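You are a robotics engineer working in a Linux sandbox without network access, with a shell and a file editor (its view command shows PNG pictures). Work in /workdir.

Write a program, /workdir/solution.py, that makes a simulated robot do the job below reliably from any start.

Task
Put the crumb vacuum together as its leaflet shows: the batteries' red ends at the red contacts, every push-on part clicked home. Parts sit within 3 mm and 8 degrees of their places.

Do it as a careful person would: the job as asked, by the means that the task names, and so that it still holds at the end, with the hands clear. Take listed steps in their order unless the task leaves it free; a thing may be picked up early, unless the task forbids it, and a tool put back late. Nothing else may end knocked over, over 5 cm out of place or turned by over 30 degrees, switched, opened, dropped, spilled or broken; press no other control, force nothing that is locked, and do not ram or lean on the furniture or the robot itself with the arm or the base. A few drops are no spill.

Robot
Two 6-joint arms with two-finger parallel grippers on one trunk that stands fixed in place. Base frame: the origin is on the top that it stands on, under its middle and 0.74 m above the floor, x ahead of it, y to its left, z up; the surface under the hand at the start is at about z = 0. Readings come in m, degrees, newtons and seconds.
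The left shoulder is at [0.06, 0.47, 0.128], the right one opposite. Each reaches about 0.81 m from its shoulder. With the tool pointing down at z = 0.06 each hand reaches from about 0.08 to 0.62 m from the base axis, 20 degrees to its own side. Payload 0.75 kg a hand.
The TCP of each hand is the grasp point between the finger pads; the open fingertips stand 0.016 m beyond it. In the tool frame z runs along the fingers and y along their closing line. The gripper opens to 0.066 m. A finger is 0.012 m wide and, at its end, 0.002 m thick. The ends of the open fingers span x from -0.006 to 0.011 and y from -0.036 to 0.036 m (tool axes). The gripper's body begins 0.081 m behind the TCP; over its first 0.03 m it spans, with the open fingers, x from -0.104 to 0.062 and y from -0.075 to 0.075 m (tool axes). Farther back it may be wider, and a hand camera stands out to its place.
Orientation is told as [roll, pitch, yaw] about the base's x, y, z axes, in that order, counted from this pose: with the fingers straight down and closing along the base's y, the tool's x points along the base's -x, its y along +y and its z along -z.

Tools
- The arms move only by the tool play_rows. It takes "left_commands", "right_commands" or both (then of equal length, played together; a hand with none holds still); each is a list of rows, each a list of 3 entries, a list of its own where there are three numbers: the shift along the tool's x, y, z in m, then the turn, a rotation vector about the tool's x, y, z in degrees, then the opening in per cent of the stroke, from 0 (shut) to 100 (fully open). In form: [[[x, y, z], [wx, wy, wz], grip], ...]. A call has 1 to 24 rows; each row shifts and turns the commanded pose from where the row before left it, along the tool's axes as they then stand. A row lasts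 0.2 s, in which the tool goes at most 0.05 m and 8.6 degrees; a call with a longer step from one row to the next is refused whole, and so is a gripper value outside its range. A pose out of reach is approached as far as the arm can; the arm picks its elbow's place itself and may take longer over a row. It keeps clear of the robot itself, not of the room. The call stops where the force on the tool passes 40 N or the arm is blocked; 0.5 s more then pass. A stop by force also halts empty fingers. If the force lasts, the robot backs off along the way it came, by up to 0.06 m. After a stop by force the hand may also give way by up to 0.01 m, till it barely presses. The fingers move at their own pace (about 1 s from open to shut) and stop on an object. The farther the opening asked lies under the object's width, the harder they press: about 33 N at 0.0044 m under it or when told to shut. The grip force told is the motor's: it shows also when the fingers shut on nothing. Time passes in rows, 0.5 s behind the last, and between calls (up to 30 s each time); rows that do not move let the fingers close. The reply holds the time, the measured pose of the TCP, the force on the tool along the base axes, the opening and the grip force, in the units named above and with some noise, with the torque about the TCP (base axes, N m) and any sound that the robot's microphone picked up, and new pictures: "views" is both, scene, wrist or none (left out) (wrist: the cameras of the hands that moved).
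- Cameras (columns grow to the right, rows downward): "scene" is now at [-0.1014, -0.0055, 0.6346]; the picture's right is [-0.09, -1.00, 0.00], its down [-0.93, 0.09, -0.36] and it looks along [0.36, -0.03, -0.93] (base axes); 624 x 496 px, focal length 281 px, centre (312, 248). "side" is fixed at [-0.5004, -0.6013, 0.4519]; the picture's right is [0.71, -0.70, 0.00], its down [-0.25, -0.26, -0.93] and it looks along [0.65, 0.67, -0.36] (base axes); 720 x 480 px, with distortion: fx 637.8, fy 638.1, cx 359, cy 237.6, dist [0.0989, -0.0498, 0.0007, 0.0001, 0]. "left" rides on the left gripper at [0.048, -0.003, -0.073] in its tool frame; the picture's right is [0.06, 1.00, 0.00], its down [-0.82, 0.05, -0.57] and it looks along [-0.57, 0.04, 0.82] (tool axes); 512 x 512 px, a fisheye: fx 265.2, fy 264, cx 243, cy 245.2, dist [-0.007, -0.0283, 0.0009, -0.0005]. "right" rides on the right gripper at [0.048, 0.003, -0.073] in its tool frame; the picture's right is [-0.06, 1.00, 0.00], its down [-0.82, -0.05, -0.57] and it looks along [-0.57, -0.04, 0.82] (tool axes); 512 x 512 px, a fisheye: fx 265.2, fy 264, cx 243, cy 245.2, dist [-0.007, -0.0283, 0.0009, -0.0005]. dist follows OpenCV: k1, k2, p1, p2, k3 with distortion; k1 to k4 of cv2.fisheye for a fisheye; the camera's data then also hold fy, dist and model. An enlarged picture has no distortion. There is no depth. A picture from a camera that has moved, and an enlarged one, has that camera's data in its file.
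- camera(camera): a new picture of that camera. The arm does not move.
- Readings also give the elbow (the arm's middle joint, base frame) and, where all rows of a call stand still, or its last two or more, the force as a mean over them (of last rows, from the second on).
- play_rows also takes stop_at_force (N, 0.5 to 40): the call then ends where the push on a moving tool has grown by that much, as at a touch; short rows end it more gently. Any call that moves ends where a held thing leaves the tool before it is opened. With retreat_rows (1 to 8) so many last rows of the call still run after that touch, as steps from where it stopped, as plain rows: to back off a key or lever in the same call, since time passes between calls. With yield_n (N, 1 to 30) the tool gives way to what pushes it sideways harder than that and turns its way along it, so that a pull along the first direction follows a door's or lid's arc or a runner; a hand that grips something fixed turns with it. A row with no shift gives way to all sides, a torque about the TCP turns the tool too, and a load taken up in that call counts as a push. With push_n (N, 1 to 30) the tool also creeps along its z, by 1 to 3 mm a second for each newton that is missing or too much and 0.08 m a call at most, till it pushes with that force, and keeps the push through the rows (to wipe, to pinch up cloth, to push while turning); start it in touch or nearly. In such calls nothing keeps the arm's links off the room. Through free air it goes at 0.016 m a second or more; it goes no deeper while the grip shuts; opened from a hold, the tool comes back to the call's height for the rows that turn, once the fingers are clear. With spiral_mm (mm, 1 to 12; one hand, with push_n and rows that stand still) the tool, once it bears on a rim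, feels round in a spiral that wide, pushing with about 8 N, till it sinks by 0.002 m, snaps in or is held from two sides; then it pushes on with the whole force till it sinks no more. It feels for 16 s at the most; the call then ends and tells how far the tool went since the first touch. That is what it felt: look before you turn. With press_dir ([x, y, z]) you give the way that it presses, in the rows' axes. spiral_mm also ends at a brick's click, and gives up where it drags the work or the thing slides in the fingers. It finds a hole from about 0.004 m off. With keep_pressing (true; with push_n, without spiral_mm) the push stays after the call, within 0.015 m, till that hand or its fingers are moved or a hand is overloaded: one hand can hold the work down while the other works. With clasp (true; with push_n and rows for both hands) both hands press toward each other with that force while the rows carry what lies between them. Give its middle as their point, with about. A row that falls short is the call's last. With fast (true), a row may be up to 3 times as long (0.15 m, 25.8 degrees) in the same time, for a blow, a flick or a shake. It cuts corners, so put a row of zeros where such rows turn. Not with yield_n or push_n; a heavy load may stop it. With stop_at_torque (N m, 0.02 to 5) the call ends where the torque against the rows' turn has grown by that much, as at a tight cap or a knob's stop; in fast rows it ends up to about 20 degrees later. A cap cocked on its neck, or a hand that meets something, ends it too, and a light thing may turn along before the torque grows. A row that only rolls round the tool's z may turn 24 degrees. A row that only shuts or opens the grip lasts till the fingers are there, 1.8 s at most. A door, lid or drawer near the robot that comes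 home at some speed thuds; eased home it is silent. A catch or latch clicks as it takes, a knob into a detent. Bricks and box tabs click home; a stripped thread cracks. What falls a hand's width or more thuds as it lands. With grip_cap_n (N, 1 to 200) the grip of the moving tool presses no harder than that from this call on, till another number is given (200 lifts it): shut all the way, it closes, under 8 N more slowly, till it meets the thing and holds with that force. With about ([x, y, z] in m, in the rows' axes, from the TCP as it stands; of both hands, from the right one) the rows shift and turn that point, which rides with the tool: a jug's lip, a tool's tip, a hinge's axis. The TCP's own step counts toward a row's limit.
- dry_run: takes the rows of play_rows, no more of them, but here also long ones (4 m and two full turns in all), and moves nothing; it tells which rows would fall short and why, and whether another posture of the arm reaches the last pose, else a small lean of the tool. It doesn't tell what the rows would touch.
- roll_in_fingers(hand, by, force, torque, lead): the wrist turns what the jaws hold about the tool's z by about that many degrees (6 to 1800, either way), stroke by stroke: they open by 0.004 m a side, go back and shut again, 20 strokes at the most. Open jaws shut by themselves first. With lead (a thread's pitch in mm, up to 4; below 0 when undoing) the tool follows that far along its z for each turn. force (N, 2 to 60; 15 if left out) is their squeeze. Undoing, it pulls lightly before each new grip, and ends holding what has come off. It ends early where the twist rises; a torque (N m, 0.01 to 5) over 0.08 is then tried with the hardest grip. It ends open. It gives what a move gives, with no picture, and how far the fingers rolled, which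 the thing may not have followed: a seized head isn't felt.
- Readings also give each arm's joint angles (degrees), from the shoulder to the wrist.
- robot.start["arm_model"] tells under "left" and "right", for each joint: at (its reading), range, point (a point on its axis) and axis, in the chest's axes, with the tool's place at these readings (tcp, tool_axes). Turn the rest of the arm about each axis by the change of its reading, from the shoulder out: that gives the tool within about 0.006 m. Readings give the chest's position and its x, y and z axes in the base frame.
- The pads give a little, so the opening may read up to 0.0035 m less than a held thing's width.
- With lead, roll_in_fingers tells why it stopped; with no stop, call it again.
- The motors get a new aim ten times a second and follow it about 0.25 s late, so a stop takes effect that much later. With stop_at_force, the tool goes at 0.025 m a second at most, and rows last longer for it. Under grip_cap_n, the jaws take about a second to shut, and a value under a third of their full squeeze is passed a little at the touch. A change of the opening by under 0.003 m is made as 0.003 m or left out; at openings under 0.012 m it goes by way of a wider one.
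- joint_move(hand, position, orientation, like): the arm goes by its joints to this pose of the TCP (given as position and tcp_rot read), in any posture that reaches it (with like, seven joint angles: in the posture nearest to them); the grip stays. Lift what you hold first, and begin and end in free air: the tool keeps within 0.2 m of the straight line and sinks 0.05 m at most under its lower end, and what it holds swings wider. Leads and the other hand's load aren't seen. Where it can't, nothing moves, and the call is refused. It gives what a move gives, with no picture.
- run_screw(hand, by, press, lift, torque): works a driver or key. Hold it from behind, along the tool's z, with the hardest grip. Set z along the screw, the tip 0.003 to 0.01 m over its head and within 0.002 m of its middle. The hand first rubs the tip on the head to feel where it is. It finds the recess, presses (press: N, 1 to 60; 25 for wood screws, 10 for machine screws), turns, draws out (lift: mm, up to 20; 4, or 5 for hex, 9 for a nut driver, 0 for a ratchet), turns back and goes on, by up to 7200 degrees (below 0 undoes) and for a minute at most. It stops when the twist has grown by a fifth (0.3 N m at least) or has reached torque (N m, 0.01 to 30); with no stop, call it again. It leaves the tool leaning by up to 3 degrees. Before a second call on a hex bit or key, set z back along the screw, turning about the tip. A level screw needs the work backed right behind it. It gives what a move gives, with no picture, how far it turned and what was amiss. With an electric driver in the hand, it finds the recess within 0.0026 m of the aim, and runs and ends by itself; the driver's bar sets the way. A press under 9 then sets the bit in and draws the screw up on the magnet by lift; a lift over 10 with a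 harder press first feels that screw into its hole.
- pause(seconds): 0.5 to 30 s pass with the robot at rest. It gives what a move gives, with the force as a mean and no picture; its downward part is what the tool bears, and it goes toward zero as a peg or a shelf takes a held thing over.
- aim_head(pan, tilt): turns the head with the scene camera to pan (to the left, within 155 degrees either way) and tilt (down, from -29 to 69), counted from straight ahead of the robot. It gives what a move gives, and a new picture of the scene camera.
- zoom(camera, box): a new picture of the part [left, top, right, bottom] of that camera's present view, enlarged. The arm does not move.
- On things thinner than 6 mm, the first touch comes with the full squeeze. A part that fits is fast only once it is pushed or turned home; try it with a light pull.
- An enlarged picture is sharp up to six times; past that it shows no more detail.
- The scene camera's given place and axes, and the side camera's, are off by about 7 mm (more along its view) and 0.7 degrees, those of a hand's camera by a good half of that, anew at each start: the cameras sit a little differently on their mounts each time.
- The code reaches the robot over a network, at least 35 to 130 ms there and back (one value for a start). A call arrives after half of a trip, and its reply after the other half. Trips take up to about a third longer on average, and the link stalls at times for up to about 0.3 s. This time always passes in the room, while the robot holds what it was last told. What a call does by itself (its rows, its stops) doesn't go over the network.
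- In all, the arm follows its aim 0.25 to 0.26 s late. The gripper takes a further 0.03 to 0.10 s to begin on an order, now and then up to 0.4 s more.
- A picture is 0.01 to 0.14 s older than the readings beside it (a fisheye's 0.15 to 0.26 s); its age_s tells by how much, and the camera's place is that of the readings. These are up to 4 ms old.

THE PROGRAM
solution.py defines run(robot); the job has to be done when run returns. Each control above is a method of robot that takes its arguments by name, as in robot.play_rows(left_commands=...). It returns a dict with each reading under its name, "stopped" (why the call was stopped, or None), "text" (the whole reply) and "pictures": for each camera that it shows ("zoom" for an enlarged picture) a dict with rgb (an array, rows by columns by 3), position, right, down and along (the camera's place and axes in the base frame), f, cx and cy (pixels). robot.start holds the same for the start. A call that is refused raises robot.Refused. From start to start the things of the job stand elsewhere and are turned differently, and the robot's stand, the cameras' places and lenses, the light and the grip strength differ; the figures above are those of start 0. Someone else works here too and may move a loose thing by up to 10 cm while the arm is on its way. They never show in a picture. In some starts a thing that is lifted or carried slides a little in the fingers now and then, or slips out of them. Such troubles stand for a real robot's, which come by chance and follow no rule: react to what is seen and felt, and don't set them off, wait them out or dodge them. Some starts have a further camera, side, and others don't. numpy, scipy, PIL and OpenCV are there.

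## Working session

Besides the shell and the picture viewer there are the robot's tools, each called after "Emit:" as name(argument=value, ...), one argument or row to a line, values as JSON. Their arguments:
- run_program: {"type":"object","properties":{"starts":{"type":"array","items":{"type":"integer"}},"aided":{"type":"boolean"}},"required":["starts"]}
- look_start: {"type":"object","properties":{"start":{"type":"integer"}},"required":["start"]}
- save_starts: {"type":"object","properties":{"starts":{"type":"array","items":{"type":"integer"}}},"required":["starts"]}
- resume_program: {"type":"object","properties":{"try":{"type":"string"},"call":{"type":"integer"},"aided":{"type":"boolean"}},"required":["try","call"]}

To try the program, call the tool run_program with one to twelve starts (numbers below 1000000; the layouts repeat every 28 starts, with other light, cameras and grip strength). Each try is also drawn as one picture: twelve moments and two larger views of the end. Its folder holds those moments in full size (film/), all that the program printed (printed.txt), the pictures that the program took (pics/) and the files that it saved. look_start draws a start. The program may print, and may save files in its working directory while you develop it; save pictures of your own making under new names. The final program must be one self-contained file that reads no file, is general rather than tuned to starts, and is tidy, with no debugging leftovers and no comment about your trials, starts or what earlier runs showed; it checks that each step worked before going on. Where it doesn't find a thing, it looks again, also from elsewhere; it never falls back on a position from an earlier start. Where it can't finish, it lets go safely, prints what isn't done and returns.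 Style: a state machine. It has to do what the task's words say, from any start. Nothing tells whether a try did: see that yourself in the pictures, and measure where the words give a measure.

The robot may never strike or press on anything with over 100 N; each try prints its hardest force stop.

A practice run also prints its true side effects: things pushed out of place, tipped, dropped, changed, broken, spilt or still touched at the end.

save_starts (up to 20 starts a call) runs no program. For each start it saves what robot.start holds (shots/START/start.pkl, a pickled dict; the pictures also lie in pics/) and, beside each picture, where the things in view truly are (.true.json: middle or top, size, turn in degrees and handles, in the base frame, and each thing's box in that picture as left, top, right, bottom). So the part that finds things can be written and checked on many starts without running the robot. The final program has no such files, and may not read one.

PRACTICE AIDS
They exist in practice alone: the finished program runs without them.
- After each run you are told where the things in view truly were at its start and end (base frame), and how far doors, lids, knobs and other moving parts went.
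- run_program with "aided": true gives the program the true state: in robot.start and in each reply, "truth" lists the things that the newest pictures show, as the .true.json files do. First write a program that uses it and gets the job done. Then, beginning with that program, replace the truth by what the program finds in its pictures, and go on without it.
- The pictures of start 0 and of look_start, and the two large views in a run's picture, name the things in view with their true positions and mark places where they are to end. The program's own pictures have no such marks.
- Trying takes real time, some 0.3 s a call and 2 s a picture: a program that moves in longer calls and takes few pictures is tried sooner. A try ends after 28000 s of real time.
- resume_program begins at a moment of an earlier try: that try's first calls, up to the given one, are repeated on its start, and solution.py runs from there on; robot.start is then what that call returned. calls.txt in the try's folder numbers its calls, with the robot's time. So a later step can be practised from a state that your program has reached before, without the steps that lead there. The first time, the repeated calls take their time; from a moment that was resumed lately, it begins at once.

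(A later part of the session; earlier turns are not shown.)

```bash
cd /workdir && cat src/f_scene.py src/d_parts.py; cat dev/hooks.py
```

```text
# ---------------------------------------------------------------- the scene

# Tints, as log ratios to the table's colour: brightness, red against green, blue against green;
# then how much the brightness varies.
ORANGE, RED = (-0.27, 0.46, -0.55, 0.25), (-0.5, 0.75, 0.04, 0.3)
BLUE, TEAL = (-0.4, -0.3, 0.45, 0.25), (-0.4, -0.77, 0.09, 0.25)
WHITE, GREY, DARK = (0.25, -0.03, 0.08, 0.15), (-0.33, -0.03, 0.11, 0.2), (-0.7, -0.05, 0.08, 0.45)
WORK_AREA = ((-0.07, 0.38), (-0.52, 0.46))
ROBOT_FEET = ((0, 0), 0.05), ((0.06, 0.47), 0.07), ((0.06, -0.47), 0.07)       # middle and radius of each
SPACING = 0.05              # of the spots round which a part is sought
GOOD_FIT = 0.42


def grid(xs, ys, spacing):
    """Spots on the table between these bounds."""
    return np.array([(x, y, 0) for x in np.arange(*xs, spacing) + spacing / 2
                     for y in np.arange(*ys, spacing) + spacing / 2])


def in_work_area(point, radius):
    """Whether a part of this radius can stand at the point: in front of the leaflet and clear of the robot."""
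    return (all(low < value < high for value, (low, high) in zip(point, WORK_AREA))
            and all(apart(point, spot) > room + 0.8 * radius for spot, room in ROBOT_FEET))


def likeness(tones, tint):
    """How well tones, counted from the table's, agree with a tint: from 0 to 1."""
    told = np.stack([tones.mean(-1), tones[..., 0] - tones[..., 1], tones[..., 2] - tones[..., 1]], -1)
    spread = (tint[3], 0.04 + 0.25 * abs(tint[1]), 0.04 + 0.25 * abs(tint[2]))
    return np.exp(-0.5 * (((told - tint[:3]) / spread) ** 2).sum(-1))


def red_end_first(view, T, along, over):
    """The lying pose T, turned round if need be so that its axis points to where the view shows red:
    of two spots, so many mm along the axis either way and over it."""
    spots = np.array([[(-over, y, z) for y in (-2, 0, 2)] for z in (along, -along)]) * MM
    pixels = view.project(apply(T, spots))
    tones = view.sample(view.tone, pixels)
    front, back = np.mean((tones[..., 0] - tones[..., 1] - 0.25) * view.shows(pixels), 1)
    note('  red', front, back)  #DEV
    return T if front >= back else T @ pose(turn([1, 0, 0], 180))


def standing(shape):
    return [shift(z=-shape.bottom)]


def on_its_side(shape):
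    return [lying(shape.radius * UP, yaw) @ shift(z=-shape.middle[2]) for yaw in range(0, 360, 8)]


class Part:
    """A thing of the job.  patches: (tint, radius, height) of rings on it, in mm, by which it is told from
    others; rests: the poses that it can take on a floor at the origin.  T is where the head has it;
    not_at lists spots where a hand has looked for it in vain."""

    def __init__(self, name, shape, patches, rests):
        self.name, self.shape, self.rests = name, shape, rests
        self.patches = [(tint, circle(r * MM, z * MM)) for tint, r, z in patches]
        self.surface = shape.surface()
        self.outer = shape.radius > 50 * MM     # it makes the vacuum's outside
        self.good_fit = GOOD_FIT + 0.08 * (shape.radius < 20 * MM)      # few edges are sooner matched by chance
        self.T, self.not_at = None, []

    @property
    def lost(self):
        """Whether the head has no place for it, or has been wrong about it twice."""
        return self.T is None or len(self.not_at) > 1

    def middle(self, T=None):
        return apply(self.T if T is None else T, self.shape.middle)

    def top(self, T):
        return apply(T, self.surface)[:, 2].max()

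    def overlaps(self, T, other):
        return apart(self.middle(T), other.middle()) < 0.8 * (self.shape.radius + other.shape.radius)


class Stack(Part):
    """The dust pot with what is built on it.  placed: each part's pose in the pot's frame."""

    def __init__(self, placed):
        parts = list(placed)
        *lower, upper = [part for part in parts if part.outer]
        shape = Assembly([(part.shape if part is upper else part.shape.turned, placed[part])
                          for part in lower + parts[parts.index(upper):]])
        super().__init__(parts[0].name, shape, [], [np.eye(4)])
        self.placed = placed
        self.patches = [(tint, apply(placed[upper], ring)) for tint, ring in upper.patches]
        self.surface = np.concatenate([apply(T, part.surface) for part, T in placed.items()])


class Scene:
    """What the head camera has seen of the table."""

    def __init__(self, robot):
        self.robot = robot
        self.lens = robot.start['pictures']['scene']
        self.views, self.trays = [], {}

    def zoom(self, xs, ys):
        whole = View(self.lens, camera_pose(self.lens))
        corners = whole.project([(x, y, z) for x in xs for y in ys for z in (0, 0.05)])
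        box = np.clip([corners.min(0), corners.max(0)], 0, (whole.width - 1, whole.height - 1))
        picture = self.robot.zoom(camera='scene', box=[int(b) for b in box.ravel()])['pictures']['zoom']
        return View(picture, camera_pose(picture))

    def photograph(self):
        """Takes enlarged pictures of the table's middle and sides, and finds the trays in them."""
        xs, (right, left) = WORK_AREA
        self.views = [self.zoom(xs, ys) for ys in ((-0.22, 0.22), (0.02, left), (right, -0.04))]
        for side, view, y in (('left', self.views[1], 0.24), ('right', self.views[2], -0.24)):
            starts = [upright((0.16, y, 0), yaw) for yaw in np.arange(-20, 20.1, 2)]
            found = best_of(fit(view, TRAYS[side], T, (10, 10, 0, 0, 3), reach=3 * MM)
                            for T in best_matches(view, TRAYS[side], starts, 0.1))
            note('tray', side, found.support, found.T[:3, 3], heading(found.T[:, 0]))  #DEV
            if found.support > 0.3:
                self.trays[side] = found.T

    def floor(self, points):
        """The height of the table or tray under each point."""
        inside = [np.all(np.abs(apply(inverse(T), points)[..., :2]) < (0.133, 0.128), -1) for T in self.trays.values()]
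        return TRAY_FLOOR * np.any([np.zeros(np.shape(points)[:-1], bool)] + inside, 0)

    def table_tone(self, view):
        """The table's colour, from the bare stretches between and beside the trays."""
        spots = grid((0.06, 0.34), (-0.46, 0.46), 0.01)
        pixels = view.project(spots[self.floor(spots) == 0])
        return np.median(view.sample(view.tone, pixels[view.shows(pixels)]), 0) if view.shows(pixels).any() else 0

    def find(self, part, views, others, spots):
        """The best fit of a part at any of the spots, but not where the others are or a hand has looked in vain."""
        best, table = Fit(None), self.table_tone(views[0])
        nearest = np.argmin([np.abs(view.project(spots)[:, 0] / view.width - 0.5) for view in views], 0)
        for k, view in enumerate(views):
            here = spots[(nearest == k) & view.shows(view.project(spots), -40)]
            for tint, ring in part.patches:
                if len(here):
                    window = (int((SPACING + 2 * ring[0, 0]) * view.pixels_per_metre(here.mean(0))),) * 2
                    amount = cv2.blur((likeness(view.tone - table, tint) > 0.3).astype(np.float32), window)
                    here = here[view.sample(amount, view.project(here + part.middle(part.rests[0]))) > 0.01]

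            def wanted(T):
                tones = [(tint, view.sample(view.tone, view.project(apply(T, ring)))) for tint, ring in part.patches]
                return (in_work_area(part.middle(T), part.shape.radius)
                        and all(np.median(likeness(tone - table, tint)) > 0.1 for tint, tone in tones)
                        and all(apart(part.middle(T), spot) > 12 * MM for spot in part.not_at)
                        and not any(part.overlaps(T, other) for other in others))

            starts = [moved(rest, spot + self.floor(spot) * UP) for spot in here for rest in part.rests]
            if starts:
                found = search(view, part.shape, starts, 0.6 * SPACING, (10, 10, 1, 3, 0), wanted=wanted)
                note('  find', part.name, k, len(here), found.support, found.T[:3, 3])  #DEV
                if found.support > best.support and wanted(found.T):
                    best = found
        return best

    def find_all(self, parts):
        """Gives each part its place, or None.  Where two claim one spot the surer and larger one keeps it."""
        spots, placed = grid(*WORK_AREA, SPACING), []
        fits = {part: self.find(part, self.views, placed, spots) for part in parts}
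        while fits:
            part = max(fits, key=lambda part: fits[part].support + 5 * part.shape.radius)
            found = fits.pop(part)
            if found.support < GOOD_FIT:
                part.T = None
            elif any(part.overlaps(found.T, other) for other in placed):
                fits[part] = self.find(part, self.views, placed, spots)
            else:
                part.T = found.T
                placed.append(part)
                note('  placed', part.name, found.support)  #DEV


# ---------------------------------------------------------------- the parts

def mirrored(points):
    return [(sx * x, sy * y, z) for x, y, z in points for sx in (-1, 1) for sy in (-1, 1)]


def spokes(count, inner, outer, height, half_width):
    return [tuple(turn(UP, 360 * k / count) @ (r, side * half_width, height) for r in (inner, outer))
            for k in range(count) for side in (-1, 1)]


CONTACTS = [(middle, (6, 1.5, 5.5)) for middle in mirrored([(28.1, 27.35, 19.4)])]
GUIDES = [((x, 0, 17.2), (0.8, 3.2, 3.3)) for x in (-36.7, -18.8, 18.8, 36.7)]
BAR = ((0, 0, 7.6), (18, 3, 4.4))
RIM = top_edges((0, 0, 7), (135, 130, 7)) + top_edges((0, 0, 7), (131, 126, 7))
STAND = ((-75, -20, 13), (15, 15, 9))
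CRADLES = [((-75, y, 7.5), (4, 1.5, 3.5)) for y in (30.5, 48.5, 80.5, 98.5)]

POT = Shape(
    [(7.7, 0), (49, 0), (52, 3), (52, 34), (49, 34), (49, 42), (46.4, 42), (45.4, 41), (45.4, 29), (41.8, 29),
     (41.8, 26), (48, 26), (48, 3), (11.1, 3), (11.1, 18), (7.7, 18)],
    rings=[(52, 34), (49, 34), (49, 42), (46.4, 42), (45.4, 41), (45.4, 29), (41.8, 29), (41.8, 26), (11.1, 18),
           (7.7, 18)],
    sides=[(52, 4, 33)])
VALVE = Shape(
    [(11.4, 0), (14.8, 0), (14.8, 8.8), (13.8, 10), (0, 10), (0, 7), (11.4, 7)],
    rings=[(14.8, 8.8), (14.8, 0), (13.8, 10)], sides=[(14.8, 1, 8)])
FILTER = Shape(
    [(0, 0), (44.7, 0), (44.7, 8), (39.8, 8), (39.8, 3.2), (0, 3.2)],
    rings=[(44.7, 8), (39.8, 8), (39.8, 3.2), (44.7, 0)],
    blocks=[BAR], lines=top_edges(*BAR) + top_edges((0, 0, 3.3), (18, 3, 0)), period=180)
HOUSING = Shape(
    [(49.3, 0), (53, 0), (53, 32), (50.3, 32), (49.3, 31), (49.3, 12), (15.8, 12), (15.8, 8.6), (49.3, 8.6)],
    rings=[(53, 32), (50.3, 32), (49.3, 31), (49.3, 12), (53, 0), (15.8, 12)], sides=[(53, 1, 31)])
FAN = Shape(
    [(2.85, 0), (27.9, 0), (27.9, 3), (7.05, 3), (7.05, 17), (3.9, 17), (2.85, 16)],
    rings=[(27.9, 3), (7.05, 17), (3.9, 17), (2.85, 16), (27.9, 0)], lines=spokes(8, 10, 27, 11, 1), period=45)
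DECK = Shape(
    [(2.6, 11), (45, 11), (45, 0), (48.8, 0), (48.8, 4.9), (52.8, 4.9), (52.8, 7.9), (48.9, 7.9), (48.9, 11.9),
     (47.1, 13.9), (15.6, 13.9), (15.6, 28.9), (13.7, 28.9), (12.5, 27.7), (12.5, 14.5), (2.6, 14.5)],
    rings=[(52.8, 4.9), (52.8, 7.9), (48.9, 7.9), (48.9, 11.9), (47.1, 13.9), (15.6, 28.9), (13.7, 28.9),
           (12.5, 27.7), (2.6, 14.5), (15.6, 13.9)],
    blocks=CONTACTS + GUIDES, lines=[edge for block in CONTACTS + GUIDES for edge in top_edges(*block)], period=180)
MOTOR = Shape(
    [(0, -18), (1.3, -18), (1.3, 0), (11.3, 0), (12, 0.7), (12, 25.3), (11, 26), (0, 26)],
    rings=[(11.9, 0.6), (12, 22.5), (11.9, 25.4), (11, 26), (1.3, -17.7)], sides=[(12, 2, 25), (1.3, -17, -1)])
BATTERY = Shape(
    [(0, -25), (6.85, -25), (6.85, 23.5), (0, 25)],
    rings=[(6.85, -24.9), (6.85, 8.9), (6.85, 23.3)], sides=[(6.85, -24, 23)])
SHELL = Shape(
    [(49.3, 0), (52.8, 0), (52.8, 21.8), (20.9, 37.8), (20.9, 49.9), (12.9, 49.9), (11.9, 48.9), (11.9, 37.9),
     (0, 37.9), (0, 34), (20, 34), (49.3, 20)],
    rings=[(52.8, 21.8), (52.8, 0), (20.9, 37.8), (20.9, 49.9), (12.9, 49.9), (11.9, 48.9), (11.9, 37.9)],
    sides=[(52.8, 1, 21), (20.9, 39, 49)])
BUTTON = Shape(
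    [(0, 0), (10, 0), (11.45, 1.4), (11.45, 18.5), (9.95, 20), (0, 20)],
    rings=[(11.45, 18.5), (9.95, 20), (11.45, 1.4)], sides=[(11.45, 2, 18)])
TRAYS = {'left': Shape([(0, 0), (60, 0)], rings=[], lines=RIM),
         'right': Shape([(0, 0), (60, 0)], rings=[], blocks=[STAND] + CRADLES, lines=RIM + top_edges(*STAND))}
TRAY_FLOOR = 4 * MM




import pickle, sys, time, traceback
np.set_printoptions(precision=2, suppress=True, linewidth=170)
DEV = dict(log=[], fits=[], truth={}, t=0.0, n=0, surveys=[], snaps=[])
LOG = open('log.txt', 'w')
def note(*a, loud=False):
    dev_flush()
    line = ' '.join(str(np.round(x, 3)) if isinstance(x, (float, np.floating)) else str(x) for x in a)
    LOG.write(line + '\n'); LOG.flush()
    if loud: print(line)
def dev_read(arm, reply):
    DEV['t'] = reply['time']
    cmd = getattr(arm, 'command', None)
    DEV['log'].append((arm.side, reply['time'], None if cmd is None else arm.chain.solve(cmd, arm.joints), arm.joints, arm.force, reply[arm.side + '_moment'], arm.width, DEV.get('state')))
    if cmd is not None: DEV.setdefault('lag', []).append((arm.side, reply['time'], sys._getframe(3).f_code.co_name, sys._getframe(4).f_code.co_name, arm.aim, arm.sense, DEV['log'][-1][2], arm.joints))
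    extra = [l for l in reply['text'].split('\n') if not l.startswith(('time', 'left_', 'right_', 'chest', 'head', 'left joints', 'right joints', 'truth')) and l.strip()]
    if extra and reply['time'] > 0 and extra != ['heard: snap']: note('  TEXT', DEV['t'], ' | '.join(extra)[:300])
class Spy:
    def __init__(s, r): s.r = r
    def __getattr__(s, k):
        f = getattr(s.r, k)
        if not callable(f) or k == 'Refused': return f
        def g(**kw):
            out = f(**kw); DEV['n'] += 1
            if out.get('pictures'): DEV['pic'] = list(out['pictures'].values())[0]
            t = out.get('truth')
            if t: DEV['truth'] = t['things'] if isinstance(t, dict) else t
            return out
        return g
RESUME = None
def dev_pack(x, job):
    if isinstance(x, Stack): return ('#stack', (dev_pack(x.placed, job), x.T))
    if isinstance(x, Arm): return ('#arm', x.side)
    if isinstance(x, Part): return ('#part', x.name)
    if isinstance(x, Step): return ('#step', x.part.name)
    if isinstance(x, dict): return ('#dict', [(dev_pack(k, job), dev_pack(v, job)) for k, v in x.items()])
    if isinstance(x, (list, tuple)): return type(x)(dev_pack(v, job) for v in x)
    return x.copy() if isinstance(x, np.ndarray) else x
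def dev_unpack(x, parts, steps):
    if isinstance(x, tuple) and len(x) == 2 and isinstance(x[0], str) and x[0][:1] == '#':
        if x[0] == '#dict': return {dev_unpack(k, parts, steps): dev_unpack(v, parts, steps) for k, v in x[1]}
        if x[0] == '#stack':
            st = Stack(dev_unpack(x[1][0], parts, steps)); st.T = x[1][1]; return st
        if x[0] == '#arm': return next(a for a in DEV['job'].arms if a.side == x[1])
        return (parts if x[0] == '#part' else steps)[x[1]]
    if isinstance(x, (list, tuple)): return type(x)(dev_unpack(v, parts, steps) for v in x)
    return x
def dev_snapshot(job, state):
    keep = lambda o, skip: dev_pack({k: v for k, v in vars(o).items() if k not in skip}, job)
    return dict(state=state.__name__, call=DEV['n'], t=DEV['t'], job=keep(job, ('robot', 'scene', 'arms')), scene=keep(job.scene, ('robot', 'lens', 'views')),
                arms=[keep(a, ('robot', 'chain', 'lens')) for a in job.arms], parts={n: keep(p, ('name', 'shape', 'rests', 'patches', 'surface', 'outer')) for n, p in DEV['parts'].items()})
def dev_job(job, state):
    DEV['job'] = job; steps = {s.part.name: s for s in job.done + job.todo}; parts = DEV['parts'] = {n: s.part for n, s in steps.items()}
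    if RESUME is None: return state
    snap = RESUME['snap']; put = lambda o, d: vars(o).update(dev_unpack(d, parts, steps))
    put(job, snap['job']); put(job.scene, snap['scene']); DEV['n'], DEV['t'] = snap['call'], snap['t']
    for a, d in zip(job.arms, snap['arms']): put(a, d)
    for n, d in snap['parts'].items(): put(parts[n], d)
    return getattr(job, globals().get('RESUME_STATE') or snap['state'])
def dev_state(job, state):
    DEV['state'] = state.__name__; DEV['snaps'].append(dev_snapshot(job, state))
    note('== [%d] %s %s t=%.0f call=%d cpu=%.0f' % (len(DEV['snaps']) - 1, state.__name__, job.todo[0].part.name if job.todo else '', DEV['t'], DEV['n'], time.process_time()))
    return (lambda: None) if len(job.done) > STOP else state
def dev_setback(state, trouble):
    note('!! SETBACK', state.__name__, trouble, '@', ' < '.join('%s:%d' % (f.name, f.lineno) for f in traceback.extract_tb(trouble.__traceback__)[:0:-1]))
def true_of(part, near):
    c = [t for t in DEV['truth'] if part.name.split()[-1] in t['name'] and 'centre' in t]
    return min(c, key=lambda t: np.linalg.norm(np.array(t['centre']) - near)) if c else None
def dev_shape(shape):
    if isinstance(shape, Assembly): return [(dev_shape(s), T) for s, T in shape.members]
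    for k, v in globals().items():
        if isinstance(v, Shape) and v is shape: return k
        if isinstance(v, Shape) and v.turned is shape: return k + '.turned'
def dev_fit(arm, part, view, guess, found, covers, how=None):
    shape = part.shape
    t = true_of(part, part.middle(found.T))
    DEV['fits'].append(dict(name=part.name, state=DEV['state'], jpg=cv2.imencode('.jpg', view.rgb, [cv2.IMWRITE_JPEG_QUALITY, 95])[1], pic={k: v for k, v in DEV['pic'].items() if k != 'rgb'}, T=view.T, hidden=np.packbits(view.hidden), guess=guess, found=found.T, support=found.support, shape=dev_shape(shape), covers=[(dev_shape(s), T) for s, T in covers], tool=arm.tool, truth=t, how=how))
    note('  fit#%d' % (len(DEV['fits']) - 1), part.name, 'sup %.2f n %d' % (found.support, found.count), 'at', (part.middle(found.T) / MM).round(1), 'd', ((part.middle(found.T) - part.middle(guess)) / MM).round(1), 'tilt %.1f' % tilt_of(found.T), *(('true', np.array(t['centre']) / MM, t['tilt']) if t else ()))
def dev_survey(job):
    DEV['surveys'].append([dict(jpg=cv2.imencode('.jpg', v.rgb, [cv2.IMWRITE_JPEG_QUALITY, 95])[1], f=v.f[0], cx=v.c[0], cy=v.c[1], position=v.eye, right=v.T[:3, 0], down=v.T[:3, 1], along=v.T[:3, 2]) for v in job.scene.views])
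    for p in [job.stack] + [s.part for s in job.todo]: note('  head', p.name, None if p.T is None else p.middle() / MM)
def dev_release(job, what):
    if job.part.shape is BATTERY and DEV['truth']:
        job.robot.camera(camera=job.arm.side); p = job.arm.tool[:3, 3]
        b = true_of(job.part, p); d = [t for t in DEV['truth'] if 'deck' in t['name']]
        if b and d: note('  release', what, 'tool', p / MM, 'bat', np.array(b['centre']) / MM, b['yaw'], 'deck', np.array(d[0]['centre']) / MM, d[0]['yaw'])
TRACE = []
def dev_flush():
    if TRACE: line = ' '.join(TRACE); TRACE.clear(); note('   ', line)
def dev_glide(arm, miss, behind, round_):
    TRACE.append('%s%.1f(%.1f,%.1f|%.0f)' % ('' if TRACE else 'glide ', -miss[2] / MM, -miss @ round_ / MM, -miss @ np.cross(round_, UP) / MM, behind / MM))
def dev_push(arm, goal, point, F):
    e = (apply(arm.tool, point) - apply(goal, point)) / MM
    if TRACE and TRACE[0].startswith('glide'): dev_flush()
    TRACE.append('%sF%d:%.1f(%.1f,%.1f|%.0fN)%s' % ('' if TRACE else 'push ', F, e[2], e[0], e[1], arm.force[2], '!' * arm.clicked))
_run = run
def run(robot):
    spy = Spy(robot)
    if RESUME: spy.start = RESUME['start']
    start = dict(spy.start); start['pictures'] = {k: dict(p, rgb=np.zeros_like(p['rgb'])) for k, p in start['pictures'].items() if k != 'side'}
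    try: _run(spy)
    except Exception: note(traceback.format_exc()[-600:], loud=True)
    finally:
        for k in ('job', 'pic', 'parts'): DEV.pop(k, None)
        DEV['start'] = start
        pickle.dump(DEV, open('data.pkl', 'wb'))
```

```bash
cd /workdir && cat src/a_geom.py src/b_view.py src/c_model.py
```

```text
"""Puts the crumb vacuum together as its leaflet shows.

Parts are found by fitting edge models to camera pictures.  The head camera says
roughly where a part is; the hand cameras measure it against the fingers.  All
lengths are in metres and all poses are 4 x 4 matrices in the base frame.
"""
import copy

import cv2
import numpy as np
from scipy.spatial import KDTree
from scipy.spatial.transform import Rotation

MM = 0.001
UP = np.array([0.0, 0.0, 1.0])
TOOL_DOWN = np.diag([-1.0, 1.0, -1.0])


# ---------------------------------------------------------------- geometry

def unit(v):
    v = np.asarray(v, float)
    return v / np.maximum(np.linalg.norm(v, axis=-1, keepdims=True), 1e-12)


def pose(rotation=np.eye(3), position=(0, 0, 0)):
    T = np.eye(4)
    T[:3, :3], T[:3, 3] = rotation, position
    return T


def inverse(T):
    return pose(T[:3, :3].T, -T[:3, :3].T @ T[:3, 3])


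def apply(T, points):
    return np.asarray(points, float) @ T[:3, :3].T + T[:3, 3]


def shift(x=0.0, y=0.0, z=0.0):
    return pose(position=(x, y, z))


def moved(T, offset):
    return pose(T[:3, :3], T[:3, 3] + offset)


def rotation_by(vector):
    """The rotation matrix of a rotation vector in radians."""
    return cv2.Rodrigues(np.asarray(vector, float))[0]


def rotation_vector(R):
    return Rotation.from_matrix(R).as_rotvec()


def nearest_rotation(M):
    u, _, vt = np.linalg.svd(M)
    return u @ vt


def turn(axis, degrees):
    return rotation_by(unit(axis) * np.radians(degrees))


def turn_onto(a, b):
    """The smallest rotation that takes direction a to direction b."""
    axis = np.cross(unit(a), unit(b))
    if np.linalg.norm(axis) < 1e-9:
        return np.eye(3) if np.dot(a, b) > 0 else turn(np.cross(a, [0.6, 0.8, 0.1]), 180)
    return turn(axis, angle_between(a, b))


def angle_between(a, b):
    return np.degrees(np.arccos(np.clip(unit(a) @ unit(b), -1, 1)))


def heading(v):
    return np.degrees(np.arctan2(v[1], v[0]))


def bearing(degrees):
    return turn(UP, degrees)[:, 0]


def wrap(degrees, period=360):
    return (degrees + period / 2) % period - period / 2


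def flat(v):
    return np.array([v[0], v[1], 0.0])


def upright(position, yaw=0.0):
    return pose(turn(UP, yaw), position)


def lying(position, yaw):
    """The pose of a turned part whose axis lies level and points along yaw."""
    return pose(turn(UP, yaw) @ turn([0, 1, 0], 90), position)


def varied(T, centre, heights=(0,), turns=((0, 0, 0),)):
    """The pose raised by each of the heights (mm) and turned about the centre by each rotation vector (degrees)."""
    return [pose(rotation_by(np.radians(vector)), centre + height * MM * UP) @ shift(*-centre) @ T
            for height in heights for vector in turns]


def tilts(*angles, ways=8):
    return [bearing(way) * angle for angle in angles for way in np.arange(ways) * 360 / ways]


def tilt_of(T):
    return angle_between(T[:3, 2], UP)


def apart(a, b):
    """The level distance between two points."""
    return float(np.hypot(a[0] - b[0], a[1] - b[1]))


def from_rpy(rpy):
    return Rotation.from_euler('xyz', rpy, degrees=True).as_matrix() @ TOOL_DOWN


def to_rpy(R):
    return Rotation.from_matrix(R @ TOOL_DOWN).as_euler('xyz', degrees=True)


# ---------------------------------------------------------------- pictures

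def camera_pose(picture):
    axes = np.column_stack([picture['right'], picture['down'], picture['along']])
    return pose(nearest_rotation(axes), picture['position'])


def colour_change(step):
    """The size of a difference in tone; a change of hue counts more than one of brightness."""
    grey = step.mean(-1)
    return np.sqrt(grey ** 2 + 3 * ((step - grey[..., None]) ** 2).mean(-1))


class View:
    """A picture with the lens of its camera, taken from the pose T."""

    def __init__(self, picture, T):
        self.rgb, self.T = picture['rgb'], T
        self.height, self.width = self.rgb.shape[:2]
        self.f = np.array([picture['f'], picture.get('fy', picture['f'])])
        self.c = np.array([picture['cx'], picture['cy']])
        self.fisheye = picture['dist'] if picture.get('model') == 'fisheye' else None
        self.colour = cv2.GaussianBlur(self.rgb.astype(np.float32), (0, 0), 0.7)
        self.tone = np.log(self.colour + 25)
        self.grain = 1.5 * float(np.median(np.abs(np.diff(self.tone[::4].mean(2), axis=1))))
        self.hidden = np.zeros((self.height, self.width), np.uint8)
        if self.fisheye is not None:
            self.hidden[:] = 1
            cv2.circle(self.hidden, tuple(int(c) for c in self.c), int(self.f[0] * 1.03), 0, -1)
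        self.layers = {}

    @property
    def eye(self):
        return self.T[:3, 3]

    def bend(self, theta):
        k, t2 = self.fisheye, theta * theta
        return theta * (1 + t2 * (k[0] + t2 * (k[1] + t2 * (k[2] + t2 * k[3]))))

    def project(self, points):
        p = (np.asarray(points, float) - self.eye) @ self.T[:3, :3]
        if self.fisheye is None:
            return p[..., :2] / np.maximum(p[..., 2:], 1e-3) * self.f + self.c
        r = np.maximum(np.linalg.norm(p[..., :2], axis=-1, keepdims=True), 1e-12)
        return p[..., :2] / r * self.bend(np.minimum(np.arctan2(r, p[..., 2:]), 1.4)) * self.f + self.c

    def rays(self, pixels):
        q = (np.asarray(pixels, float) - self.c) / self.f
        z = np.ones(q.shape[:-1] + (1,))
        if self.fisheye is not None:
            r = np.maximum(np.linalg.norm(q, axis=-1, keepdims=True), 1e-12)
            theta = r
            for _ in range(8):
                theta = np.minimum(theta + r - self.bend(theta), 1.4)
            q, z = q / r * np.sin(theta), np.cos(theta)
        return unit(np.concatenate([q, z], -1)) @ self.T[:3, :3].T

    def pixels_per_metre(self, point):
        side = unit(np.cross(point - self.eye, self.T[:3, 1] + 0.01))
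        return max(np.linalg.norm(self.project(point + side * MM) - self.project(point)) / MM, 100)

    def shows(self, pixels, margin=2):
        u, v = pixels[..., 0], pixels[..., 1]
        inside = (u > margin) & (u < self.width - 1 - margin) & (v > margin) & (v < self.height - 1 - margin)
        rows = np.clip(v, 0, self.height - 1).astype(int)
        return inside & (self.hidden[rows, np.clip(u, 0, self.width - 1).astype(int)] == 0)

    def hide(self, corners):
        """Marks the convex body with these corners as standing in the way."""
        share = np.linspace(0, 1, 9)[:, None, None, None]
        pixels = self.project((corners[:, None] * share + corners * (1 - share)).reshape(-1, 3))
        outline = cv2.convexHull(np.clip(pixels, -20000, 20000).astype(np.int32))
        cv2.fillConvexPoly(self.hidden, outline, 1)
        cv2.polylines(self.hidden, [outline], True, 1, 5)

    def sample(self, image, pixels):
        """The image's values at pixel positions of any array shape."""
        points = np.asarray(pixels, np.float32).reshape(-1, 2)
        grid = np.resize(points, (-(-len(points) // 1024), 1024, 2))
        values = cv2.remap(image, grid, None, cv2.INTER_LINEAR, borderMode=cv2.BORDER_REPLICATE)
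        return values.reshape(-1, *image.shape[2:])[:len(points)].reshape(pixels.shape[:-1] + image.shape[2:])

    def contrast(self, pixels, normals):
        """How strongly the colour changes across a line through each pixel."""
        return colour_change(self.sample(self.tone, pixels + normals * 0.75)
                             - self.sample(self.tone, pixels - normals * 0.75))

    def edge_layers(self, shrink):
        """For eight directions, where the shrunken picture has an edge that faces that way."""
        if shrink not in self.layers:
            size = (self.width // shrink, self.height // shrink)
            whole = np.s_[:size[1] * shrink, :size[0] * shrink]
            tone = cv2.resize(self.tone[whole], size, interpolation=cv2.INTER_AREA)
            free = cv2.resize(self.hidden[whole], size, interpolation=cv2.INTER_NEAREST) == 0
            dy, dx = np.gradient(tone, axis=(0, 1))
            change = np.array([colour_change(dx * float(np.cos(a)) + dy * float(np.sin(a)))
                               for a in np.arange(8) * np.pi / 8])
            self.layers[shrink] = np.tanh((change - np.roll(change, 4, 0)) / 0.05) * free
        return self.layers[shrink]


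# ---------------------------------------------------------------- edge models

class Shape:
    """A turned body with some blocks on it, given in millimetres.

    outline: (radius, height) corners of the section; rings: the circular edges that show;
    sides: (radius, from, to) of the cylinders whose flanks show; blocks: (middle, half size);
    lines: (from, to) of further straight edges, which repeat every period degrees round the axis.
    """

    def __init__(self, outline, rings, sides=(), blocks=(), lines=(), period=0):
        corners = np.array(outline, float).reshape(-1, 2) * MM
        self.faces = np.stack([corners, np.roll(corners, -1, 0)], 1)
        self.rings = np.array(rings, float).reshape(-1, 2) * MM
        self.sides = np.array(sides, float).reshape(-1, 3) * MM
        self.blocks = np.array(blocks, float).reshape(-1, 2, 3) * MM
        self.lines = np.array(lines, float).reshape(-1, 2, 3) * MM
        self.period, self.stretch = period, np.ones(3)
        self.radius, self.top = corners.max(0)
        self.bottom = corners[:, 1].min()
        self.middle = (self.top + self.bottom) / 2 * UP
        self.size = np.hypot(self.radius, self.top - self.middle[2])
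        self.turned = Shape(outline, rings, sides) if period else self

    def squashed(self, share):
        """The same shape pressed to this share of its width along its y."""
        shape = copy.copy(self)
        shape.stretch, shape.turned = np.array([1, share, 1]), shape
        return shape

    def surface(self, spacing=3 * MM):
        """Points all over the body."""
        lines = [*self.lines, *(edge for block in self.blocks for edge in top_edges(*block))]
        points = [along_lines(lines, spacing)[0]] if lines else []
        for r, z in np.vstack([self.faces[:, 0], along_lines(self.faces, spacing)[0]]):
            points.append(circle(r, z, int(2 * np.pi * r / spacing) + 1))
        return np.concatenate(points)

    def edges(self, eye, spacing):
        """Points on the edges and the edges' directions there, for a camera at eye."""
        eye, points, tangents, lines = eye / self.stretch, [], [], list(self.lines)
        for r, z in self.rings:
            points.append(circle(r, z, max(8, int(2 * np.pi * r / spacing))))
            tangents.append(unit(np.cross(UP, points[-1])))
        for r, low, high in self.sides:
            if np.hypot(*eye[:2]) > 1.5 * r:
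                for sign in (-1, 1):
                    out = bearing(heading(eye) + sign * np.degrees(np.arccos(r / np.hypot(*eye[:2])))) * r
                    lines.append((out + low * UP, out + high * UP))
        if lines:
            p, t = along_lines(lines, spacing)
            points.append(p)
            tangents.append(t)
        return np.concatenate(points) * self.stretch, np.concatenate(tangents) * self.stretch

    def covers(self, points, eye, gap=1.0 * MM):
        """Which of the points this body hides from a camera at eye."""
        points, d = points / self.stretch, unit((eye - points) / self.stretch)
        with np.errstate(all='ignore'):
            (r0, z0), (r1, z1) = self.faces[:, 0].T[..., None], self.faces[:, 1].T[..., None]
            pp, pd, dd = (points[:, :2] ** 2).sum(1), (points[:, :2] * d[:, :2]).sum(1), (d[:, :2] ** 2).sum(1)
            t = (z0 - points[:, 2]) / d[:, 2]
            r = np.sqrt(pp + 2 * t * pd + t * t * dd)
            hit = ((z0 == z1) & (t > gap) & ((r - r0) * (r - r1) < 0)).any(0)
            slope = (r1 - r0) / (z1 - z0)
            base, rate = r0 + slope * (points[:, 2] - z0), slope * d[:, 2]
            a, b, c = dd - rate ** 2, pd - base * rate, pp - base ** 2
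            for sign in (-1, 1):
                t = (-b + sign * np.sqrt(b * b - a * c)) / a
                z = points[:, 2] + t * d[:, 2]
                hit |= ((t > gap) & ((z - z0) * (z - z1) < 0)).any(0)
            for middle, half in self.blocks:
                ends = np.sort([(middle - half - points) / d, (middle + half - points) / d], 0)
                hit |= ends[1].min(1) > np.maximum(ends[0].max(1), 0) + gap / 2
        return hit


class Assembly(Shape):
    """Shapes on one axis, given as (shape, pose), taken as one body."""

    def __init__(self, members):
        top = max(T[2, 3] + (shape.top if tilt_of(T) < 45 else shape.radius) for shape, T in members)
        super().__init__([(0, 0), (max(shape.radius for shape, _ in members) / MM, top / MM)], rings=[])
        self.members = members
        for shape, T in members:
            if shape.period:
                self.period, self.lines = shape.period, apply(T, shape.lines)
                self.turned = Assembly([(s.turned, T) for s, T in members if tilt_of(T) < 45])

    def edges(self, eye, spacing):
        found = [(T, *shape.edges(apply(inverse(T), eye), spacing)) for shape, T in self.members]
        return (np.concatenate([apply(T, points) for T, points, _ in found]),
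                np.concatenate([tangents @ T[:3, :3].T for T, _, tangents in found]))

    def covers(self, points, eye):
        hit = np.zeros(len(points), bool)
        for shape, T in self.members[::-1]:
            hit[~hit] = shape.covers(apply(inverse(T), points[~hit]), apply(inverse(T), eye))
        return hit


def circle(radius, height, count=12):
    angles = np.linspace(0, 2 * np.pi, count, endpoint=False)
    return np.column_stack([radius * np.cos(angles), radius * np.sin(angles), np.full(count, height)])


def top_edges(middle, half):
    corners = [np.add(middle, np.multiply(half, s)) for s in ((1, 1, 1), (-1, 1, 1), (-1, -1, 1), (1, -1, 1))]
    return list(zip(corners, corners[1:] + corners[:1]))


def along_lines(lines, spacing):
    """Points spread over straight lines, and the lines' directions there."""
    points, tangents = [], []
    for a, b in lines:
        n = max(1, int(np.linalg.norm(b - a) / spacing))
        points.append(a + (np.arange(n)[:, None] + 0.5) / n * (b - a))
        tangents.append(np.tile(unit(b - a), (n, 1)))
    return np.concatenate(points), np.concatenate(tangents)


def unhidden(view, points, covers):
    """Which of the points the view shows past the covers, a list of (shape, pose)."""
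    seen = view.shows(view.project(points))
    for shape, place in covers:
        back = inverse(place)
        seen[seen] = ~shape.covers(apply(back, points[seen]), apply(back, view.eye))
    return seen


def visible_edges(view, shape, T, covers=(), spacing=4.0):
    """Those edge points of the shape, in its own frame, that the view can show."""
    step = max(spacing / view.pixels_per_metre(apply(T, shape.middle)), 0.5 * MM)
    points, tangents = shape.edges(apply(inverse(T), view.eye), step)
    seen = unhidden(view, apply(T, points), [(shape, T), *covers])
    return points[seen], tangents[seen]


def drawn(view, T, points, tangents):
    """Where edge points fall in the picture, and the edges' normals there."""
    pixels = view.project(apply(T, points))
    along = unit(view.project(apply(T, points + tangents * 0.1 * MM)) - pixels)
    return pixels, along[..., ::-1] * [1, -1]


def nearest_edges(view, pixels, normals, reach):
    """For each pixel, the way along its normal to the likeliest edge, and that edge's strength."""
    coarse = max(1.0, reach / 4)
    steps = np.arange(-np.ceil(reach / coarse) - 1, np.ceil(reach / coarse) + 1.1, 0.5) * coarse
    line = pixels[:, None] + steps[:, None] * normals[:, None]
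    along = normals[:, None, ::-1] * [1.3, -1.3] * coarse
    c = sum(view.contrast(line + k * along, normals[:, None] * coarse) for k in (-1, 0, 1)) / 3
    left, mid, right = c[:, :-2], c[:, 1:-1], c[:, 2:]
    strength = np.tanh(np.maximum(mid - view.grain, 0) / (0.06 * coarse))
    score = (mid >= left) * (mid > right) * strength * np.exp(-0.5 * (steps[1:-1] / (0.6 * reach)) ** 2)
    rows, k = np.arange(len(pixels)), score.argmax(1)
    a, b, c = left[rows, k], mid[rows, k], right[rows, k]
    way = steps[1:-1][k] + 0.25 * coarse * np.clip((a - c) / np.minimum(a - 2 * b + c, -1e-9), -1, 1)
    return way, strength[rows, k] * (score[rows, k] > 0)


class Fit:
    """A pose found by fitting: the share of the model's edges that the picture bears out, and their number."""

    def __init__(self, T, support=0.0, count=0, prior=None):
        self.T, self.support, self.count, self.prior = T, support, count, prior


def best_of(fits):
    return max(fits, key=lambda found: found.support)


def fit(view, shape, start, slack, covers=(), reach=1.5 * MM, prior=None):
    """Moves the shape from the pose start till its edges lie on the picture's.

    slack: how far the pose may lie from prior (or start): (x, y, z) in mm along the view's
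    reference axes, then tilt and spin in degrees, across and about the shape's own axis.
    """
    T, prior = start.copy(), start if prior is None else prior
    sigma = np.concatenate([np.array(slack[:3]) * MM, np.radians([slack[3], slack[3], slack[4]])]) + 1e-7
    scale = view.pixels_per_metre(apply(T, shape.middle))
    fine = max(2.0, 0.3 * MM * scale)
    for span in np.geomspace(max(reach * scale, 1.5 * fine), fine, 6):
        points, tangents = visible_edges(view, shape, T, covers, max(4.0, span))
        if len(points) < 10:
            return Fit(T)
        pixels, normals = drawn(view, T, points, tangents)
        way, strength = nearest_edges(view, pixels, normals, span)
        goal = pixels + way[:, None] * normals
        world = apply(T, points)
        slope = np.stack([((view.project(world + e * 1e-5) - pixels) * normals).sum(1) for e in np.eye(3)], 1) / 1e-5
        J = np.hstack([slope, np.cross(points, slope @ T[:3, :3])])
        for width in (0.6, 0.45, 0.35, 0.3):
            miss = ((goal - view.project(apply(T, points))) * normals).sum(1)
            Jw = J.T * strength / (1 + (miss / (width * span)) ** 2) ** 2 / fine ** 2
            off = np.concatenate([prior[:3, 3] - T[:3, 3], rotation_vector(T[:3, :3].T @ prior[:3, :3])])
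            step = np.linalg.solve(Jw @ J + np.diag(sigma ** -2), Jw @ miss + off / sigma ** 2)
            T = pose(T[:3, :3] @ rotation_by(step[3:]), T[:3, 3] + step[:3])
    return Fit(T, float(np.mean(strength * np.exp(-0.5 * (miss / (0.4 * fine)) ** 2))), len(points), prior)


def spun(view, shape, T, covers=()):
    """T turned about the shape's axis till its straight edges match the picture best."""
    points, tangents = along_lines(shape.lines, 2 * MM)
    blur = max(1.0, 0.4 * MM * view.pixels_per_metre(T[:3, 3]))

    def match(turned):
        pixels, normals = drawn(view, turned, points, tangents)
        change = view.contrast(pixels, normals * blur) - view.contrast(pixels, normals[:, ::-1] * [blur, -blur])
        return np.sum(np.tanh(change / 0.1) * unhidden(view, apply(turned, points), covers))

    return max((T @ upright((0, 0, 0), angle) for angle in np.arange(0, shape.period, 1.5)), key=match)


def slide(view, shape, start, radius, covers=()):
    """Slides the shape's edges over the picture, up to radius from start.  Gives the two best
    matches as (score, pose); a pose keeps its height where the camera looks down on it."""
    middle = apply(start, shape.middle)
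    scale = view.pixels_per_metre(middle)
    shrink = int(np.clip(min(shape.size / 30, radius / 12) * scale, 1, 5))
    points, tangents = visible_edges(view, shape, start, covers, 2.5 * shrink)
    if len(points) < 10:
        return []
    chosen = np.linspace(0, len(points) - 1, min(len(points), 120)).astype(int)
    pixels, normals = drawn(view, start, points[chosen], tangents[chosen])
    layers = view.edge_layers(shrink)
    n = int(min(radius * scale / shrink + 1, 80))
    total = np.zeros((2 * n + 1, 2 * n + 1), np.float32)
    facing = np.round(np.arctan2(normals[:, 1], normals[:, 0]) * 8 / np.pi).astype(int) % 8
    for (u, v), k in zip(np.round((pixels + 0.5) / shrink - 0.5).astype(int) - n, facing):
        patch = layers[k, max(v, 0):v + 2 * n + 1, max(u, 0):u + 2 * n + 1]
        top, left = max(-v, 0), max(-u, 0)
        total[top:top + patch.shape[0], left:left + patch.shape[1]] += patch
    matches, sight = [], middle - view.eye
    keep = UP if abs(unit(sight)[2]) > 0.5 else unit(sight)
    for _ in range(2):
        _, score, _, at = cv2.minMaxLoc(total)
        ray = view.rays(view.project(middle) + (np.array(at) - n) * shrink)
        matches.append((score / len(pixels), moved(start, ray * (sight @ keep) / (ray @ keep) - sight)))
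        cv2.circle(total, at, 4, -len(pixels), -1)
    return matches


def best_matches(view, shape, starts, radius, covers=(), keep=3, wanted=lambda T: True):
    """The few wanted poses, within radius of any of the starts, where the shape's edges match best."""
    matches = sorted((m for T in starts for m in slide(view, shape, T, radius, covers)), key=lambda m: -m[0])
    poses = []
    for _, T in matches[:40 * keep]:
        new = all(angle_between(T[:3, 2], other[:3, 2]) > 12 or np.linalg.norm((T - other)[:3, 3]) > 2 * MM
                  for other in poses)
        if new and wanted(T):
            poses.append(T)
            if len(poses) == keep:
                break
    return poses


def shaken(view, shape, found, slack, covers):
    """A fit may cling to the wrong ones of edges that run side by side; so it is tried again from close by."""
    while found.count:
        T, middle = found.T, apply(found.T, shape.middle)
        starts = [moved(T, offset) for offset in tilts(2.5 * MM, ways=6)]
        starts += [moved(T, unit(middle - view.eye) * way * min(slack[2], 4) * MM) for way in (-1, 1)]
        starts += varied(T, middle, turns=[5 * UP, -5 * UP] if tilt_of(T) > 45 else tilts(slack[3], ways=4))
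        starts += [T for _, T in slide(view, shape, T, 6 * MM, covers)]
        best = best_of(fit(view, shape, T, slack, covers, prior=found.prior) for T in starts)
        if best.support < found.support + 0.02:
            break
        found = best
    return found


def search(view, shape, starts, radius, slack, covers=(), keep=6, wanted=lambda T: True, doubts=()):
    """The best fit of the shape, at any spin, within radius of any of the starts.  As long as its support is
    under the next of the doubts, one more of the fits is shaken."""
    turned, unspun = shape.turned, (*slack[:4], 0)
    poses = best_matches(view, turned, starts, radius, covers, keep, wanted) + [T for T in starts[:1] if wanted(T)]
    fits = sorted((fit(view, turned, T, unspun, covers) for T in poses), key=lambda found: -found.support)
    best = fits[0] if fits else Fit(starts[0])
    for rival, doubt in zip(fits, doubts):
        if best.support < doubt:
            best = best_of([best, shaken(view, turned, rival, unspun, covers)])
    if shape.period and best.count:
        best = fit(view, shape, spun(view, shape, best.T, covers), (*slack[:4], 3), covers, 0.7 * MM)
    return best
```

```bash
cd /workdir && cat dev/rel.py dev/brief.sh dev/state.py resume.py; ls runs | tail -30; python3 dev/rel.py runs/035* runs/036* 2>&1 | tail -80
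```

```text
# relative error (stack - part) in carry, in tool axes, against the truth
exec(open('/workdir/dev/lib.py').read())
def getshape(n): return eval(n) if isinstance(n,str) else Assembly([(getshape(s),T) for s,T in n])
R={}
for run in sys.argv[1:]:
  for path in sorted(glob.glob('/workdir/runs/%s*/data.pkl'%run)):
    F=pickle.load(open(path,'rb'))['fits']
    for a,b in zip(F,F[1:]):
        if a['state']==b['state']=='carry' and b['name']=='dust pot'!=a['name'] and a['truth'] and b['truth'] and b['support']>.45:
            S=getshape(a['shape'] or 'VALVE'); sb=getshape(b['shape'])
            ea=apply(a['found'],S.middle)-a['truth']['centre']; eb=apply(b['found'],sb.top*UP)-sb.top*UP-(np.array(b['truth']['centre'])-.021*UP)
            Rt=turn(UP,heading(a['tool'][:3,1])+90); side=(Rt.T@(b['found'][:3,3]-apply(a['found'],S.middle)))/MM
            R.setdefault(a['name'].replace('first ','').replace('second ',''),[]).append((path.split('/')[-2],Rt.T@(eb-ea)/MM,side))
for k,v in R.items():
    E=np.array([e for _,e,_ in v]); print(k,len(v),'mean',E.mean(0).round(1),'sd',E.std(0).round(1),'|',' '.join('(%.1f,%.1f%s)'%(e[0],e[1],'' if abs(s[1])<20 else '+' if s[1]>0 else '-') for _,e,s in v[:14]))
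#!/bin/bash
# brief.sh run : the notable lines of a log
for f in /workdir/runs/$1*/log.txt; do echo "#### $f" | sed 's/.*runs.//'; grep -v -E '^ +(find|head|placed|red|at grip|width|glide|push)|^tray' $f | awk '/^==/{s=$2" "$3" "$4" "$5; if($3=="press"||$3=="put_down"||$3=="shift_stack"||$3=="look_around")print s; next} /fit#/{for(i=1;i<=NF;i++)if($i=="sup"&&$(i+1)<0.52)print s,substr($0,1,150);next} /SETBACK|TEXT|Error|Trace/{print s,substr($0,1,200)} /  left/{if($2>2.5)print s,$0}'; done
# loads a Job at a snapshot, offline:  job=at('033_start16',idx)
import sys,glob,pickle,os
os.chdir('/tmp')
for _f in sorted(glob.glob('/workdir/src/*.py'))+['/workdir/dev/hooks.py']: exec(compile(open(_f).read(),_f,'exec'))
def at(run,idx):
    global RESUME,D
    D=pickle.load(open(glob.glob('/workdir/runs/%s*/data.pkl'%run)[0],'rb'))
    class R:
        start=D['start']
        class Refused(Exception): pass
    RESUME=dict(snap=D['snaps'][idx]); j=Job(R); dev_job(j,None); return j
# resume.py run snapshot [python lines]: builds a dev solution that resumes there
import sys,pickle,glob,zlib,base64,subprocess
run=glob.glob('/workdir/runs/%s*'%sys.argv[1]); assert len(run)==1,run
d=pickle.load(open(run[0]+'/data.pkl','rb')); snap=d['snaps'][int(sys.argv[2])]
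blob=base64.b64encode(zlib.compress(pickle.dumps(dict(snap=snap,start=d['start'])))).decode()
open('/workdir/v/resume.txt','w').write("import zlib,base64\nRESUME=pickle.loads(zlib.decompress(base64.b64decode('%s')))\n"%blob)
subprocess.run(['/workdir/build.sh']+sys.argv[3:]); open('/workdir/solution.py','a').write(open('/workdir/v/resume.txt').read())
print('try',run[0].split('/')[-1],'call',snap['call'],snap['state'],'t',snap['t'])
021_start1
022_start1
023_start1
024_start1
025_start1
026_start1
027_start1
028_start1
029_start1
030_start1
031_start1
032_start0
032_start11
032_start13
032_start3
033_start0
033_start11
033_start13
033_start16
033_start26
033_start9
034_start16
035_start16
035_start18
035_start22
035_start26
036_start18
036_start22
036_start26
036_start4
```

```bash
cd /workdir && python3 dev/rel.py 035 036; python3 dev/rel.py 032 033; dev/brief.sh 036
```

```text
inlet valve 8 mean [-0.1 -0.2 -0.7] sd [0.4 0.2 0.3] | (0.1,-0.3) (0.4,0.1) (-0.6,-0.3) (0.5,-0.4) (-0.4,-0.3) (-0.1,-0.3) (-0.4,-0.1) (-0.0,0.2)
mesh filter 10 mean [-0.5  0.1  2. ] sd [1.2 0.5 0.4] | (0.2,-0.4+) (-2.0,0.4+) (-2.4,0.6+) (-1.7,-0.3+) (-0.0,0.2+) (0.5,0.1+) (-1.6,0.8+) (0.7,-1.0+) (0.8,-0.2+) (0.3,0.5+)
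fan housing 8 mean [-0.6 -0.1 -0. ] sd [1.1 0.4 0.3] | (0.2,-0.4+) (-2.4,0.3+) (-2.0,0.1+) (-0.3,-0.2+) (-0.0,0.1+) (-1.1,0.3+) (1.0,-0.3+) (0.0,-0.7+)
fan wheel 8 mean [ 0.  -0.2  0.5] sd [0.3 0.4 0.3] | (-0.1,0.2) (0.3,-0.5) (0.5,-0.4) (0.3,-0.6) (-0.2,-0.6) (0.3,0.1) (-0.3,0.2) (-0.5,0.3)
battery deck 8 mean [ 0.2 -0.1  0. ] sd [1.3 0.7 0.3] | (0.3,-0.3+) (-0.7,0.3+) (1.6,-1.0+) (-0.6,0.4+) (0.6,0.4+) (1.8,-1.2+) (0.9,0.2+) (-2.4,0.6+)
motor 7 mean [-1.3  0.2 -0.5] sd [0.5 0.4 0.4] | (-1.4,0.4) (-1.8,0.2) (-0.3,0.5) (-1.5,0.4) (-1.8,-0.2) (-0.8,-0.4) (-1.5,0.8)
battery 17 mean [ 0.3  0.1 -0. ] sd [0.7 0.4 0.7] | (0.6,-0.0-) (0.3,0.6-) (0.9,-0.2-) (-0.3,0.5+) (0.2,0.5-) (0.2,-0.3-) (0.2,-0.1-) (0.7,0.5-) (0.4,-0.6-) (0.5,-0.0-) (0.3,-0.6-) (-0.0,0.1-) (-1.4,0.3-) (-0.3,0.5-)
top shell 8 mean [ 0.5 -0.1 -0.1] sd [1.2 0.3 0.5] | (1.0,-0.1+) (0.0,-0.1+) (-0.6,-0.1+) (-0.5,0.7+) (1.8,-0.2+) (2.2,-0.4+) (1.6,-0.4+) (-1.4,0.1+)
push button 7 mean [-0.1  0.2 -0.3] sd [0.5 0.4 0.3] | (0.0,0.4) (-0.2,-0.1) (0.5,0.7) (-0.7,0.4) (0.5,0.5) (-0.7,-0.1) (0.2,-0.5)
inlet valve 7 mean [-0.2  0.1 -0.7] sd [0.4 0.4 0.4] | (-0.1,-0.6) (0.4,0.7) (-0.6,0.4) (0.4,0.4) (-0.6,-0.4) (-0.5,0.0) (-0.1,0.1)
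mesh filter 7 mean [-0.2 -0.3  2.4] sd [0.3 0.3 0.3] | (-0.2,-0.0) (0.0,-0.4) (0.4,-1.0) (-0.5,0.2) (-0.2,-0.4) (-0.1,-0.2) (-0.5,-0.2)
fan housing 7 mean [-0.1 -0.1  0.3] sd [0.3 0.4 0.2] | (0.6,-0.2) (-0.3,0.2) (-0.3,-0.8) (-0.2,-0.4) (-0.0,-0.3) (-0.3,-0.1) (-0.4,0.6)
fan wheel 5 mean [ 0.  -0.3  0.5] sd [0.4 0.3 0.1] | (0.2,-0.3) (0.3,0.1) (-0.3,-0.3) (0.5,-0.9) (-0.6,-0.1)
battery deck 5 mean [-0.2 -0.3 -0.1] sd [0.4 0.3 0.3] | (-0.4,-0.2) (0.2,0.1) (0.1,-0.6) (-0.8,-0.5) (-0.2,-0.5)
motor 9 mean [-1.6  0.2 -0.1] sd [1.2 0.4 0.6] | (-3.9,-0.3) (-2.8,-0.3) (-3.1,0.6) (-0.5,0.1) (-0.8,0.7) (-0.5,0.4) (-0.8,0.1) (-0.7,0.7) (-1.1,-0.2)
battery 15 mean [-0.3  0.4  0.4] sd [0.7 0.4 0.4] | (0.4,0.6-) (0.2,-0.3-) (-0.2,-0.1-) (-0.3,0.2-) (0.4,0.5-) (0.1,0.7-) (-0.1,0.7-) (0.5,0.2-) (-1.3,-0.2-) (-1.0,-0.1-) (-1.1,0.7-) (-1.6,0.4-) (-1.2,0.8-) (0.9,1.1-)
top shell 5 mean [ 0.1 -0.4  0.6] sd [0.3 0.8 0.3] | (-0.3,-1.2) (-0.2,-1.1) (0.4,0.0) (0.1,-0.7) (0.3,0.8)
push button 5 mean [ 0.3 -0.1 -0.4] sd [0.1 0.5 0.4] | (0.3,-0.4) (0.1,-0.6) (0.3,-0.1) (0.5,0.8) (0.1,-0.3)
036_start18/log.txt
[6] shift_stack inlet valve
[61] insert first battery   left 5.384 False
[70] press second battery
[83] put_down push button
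036_start22/log.txt
[6] shift_stack inlet valve
[16] press inlet valve
[55] put_down motor t=531
[76] press second battery
[83] insert top shell   left 4.892 False
036_start26/log.txt
[6] shift_stack inlet valve
[21] insert mesh filter   left 10.775 False
[36] put_down fan wheel
[59] put_down motor t=608
[62] pick motor t=632   fit#55 motor sup 0.50 n 298 at [ 163.4 -224.2   16.3] d [-0.6 -0.1  0.2] tilt 89.8 true [ 169. -229.   16.] 90
[73] press first battery
[82] press second battery
[82] press second battery   left 2.916 False
[84] press second battery
036_start4/log.txt
[48] put_down motor t=474
[51] pick motor t=504   fit#49 motor sup 0.50 n 359 at [ 278.4 -198.    16.8] d [-0.2  0.2  0.6] tilt 88.6 true [ 280. -197.   16.] 90
[69] press second battery
[85] press push button
```

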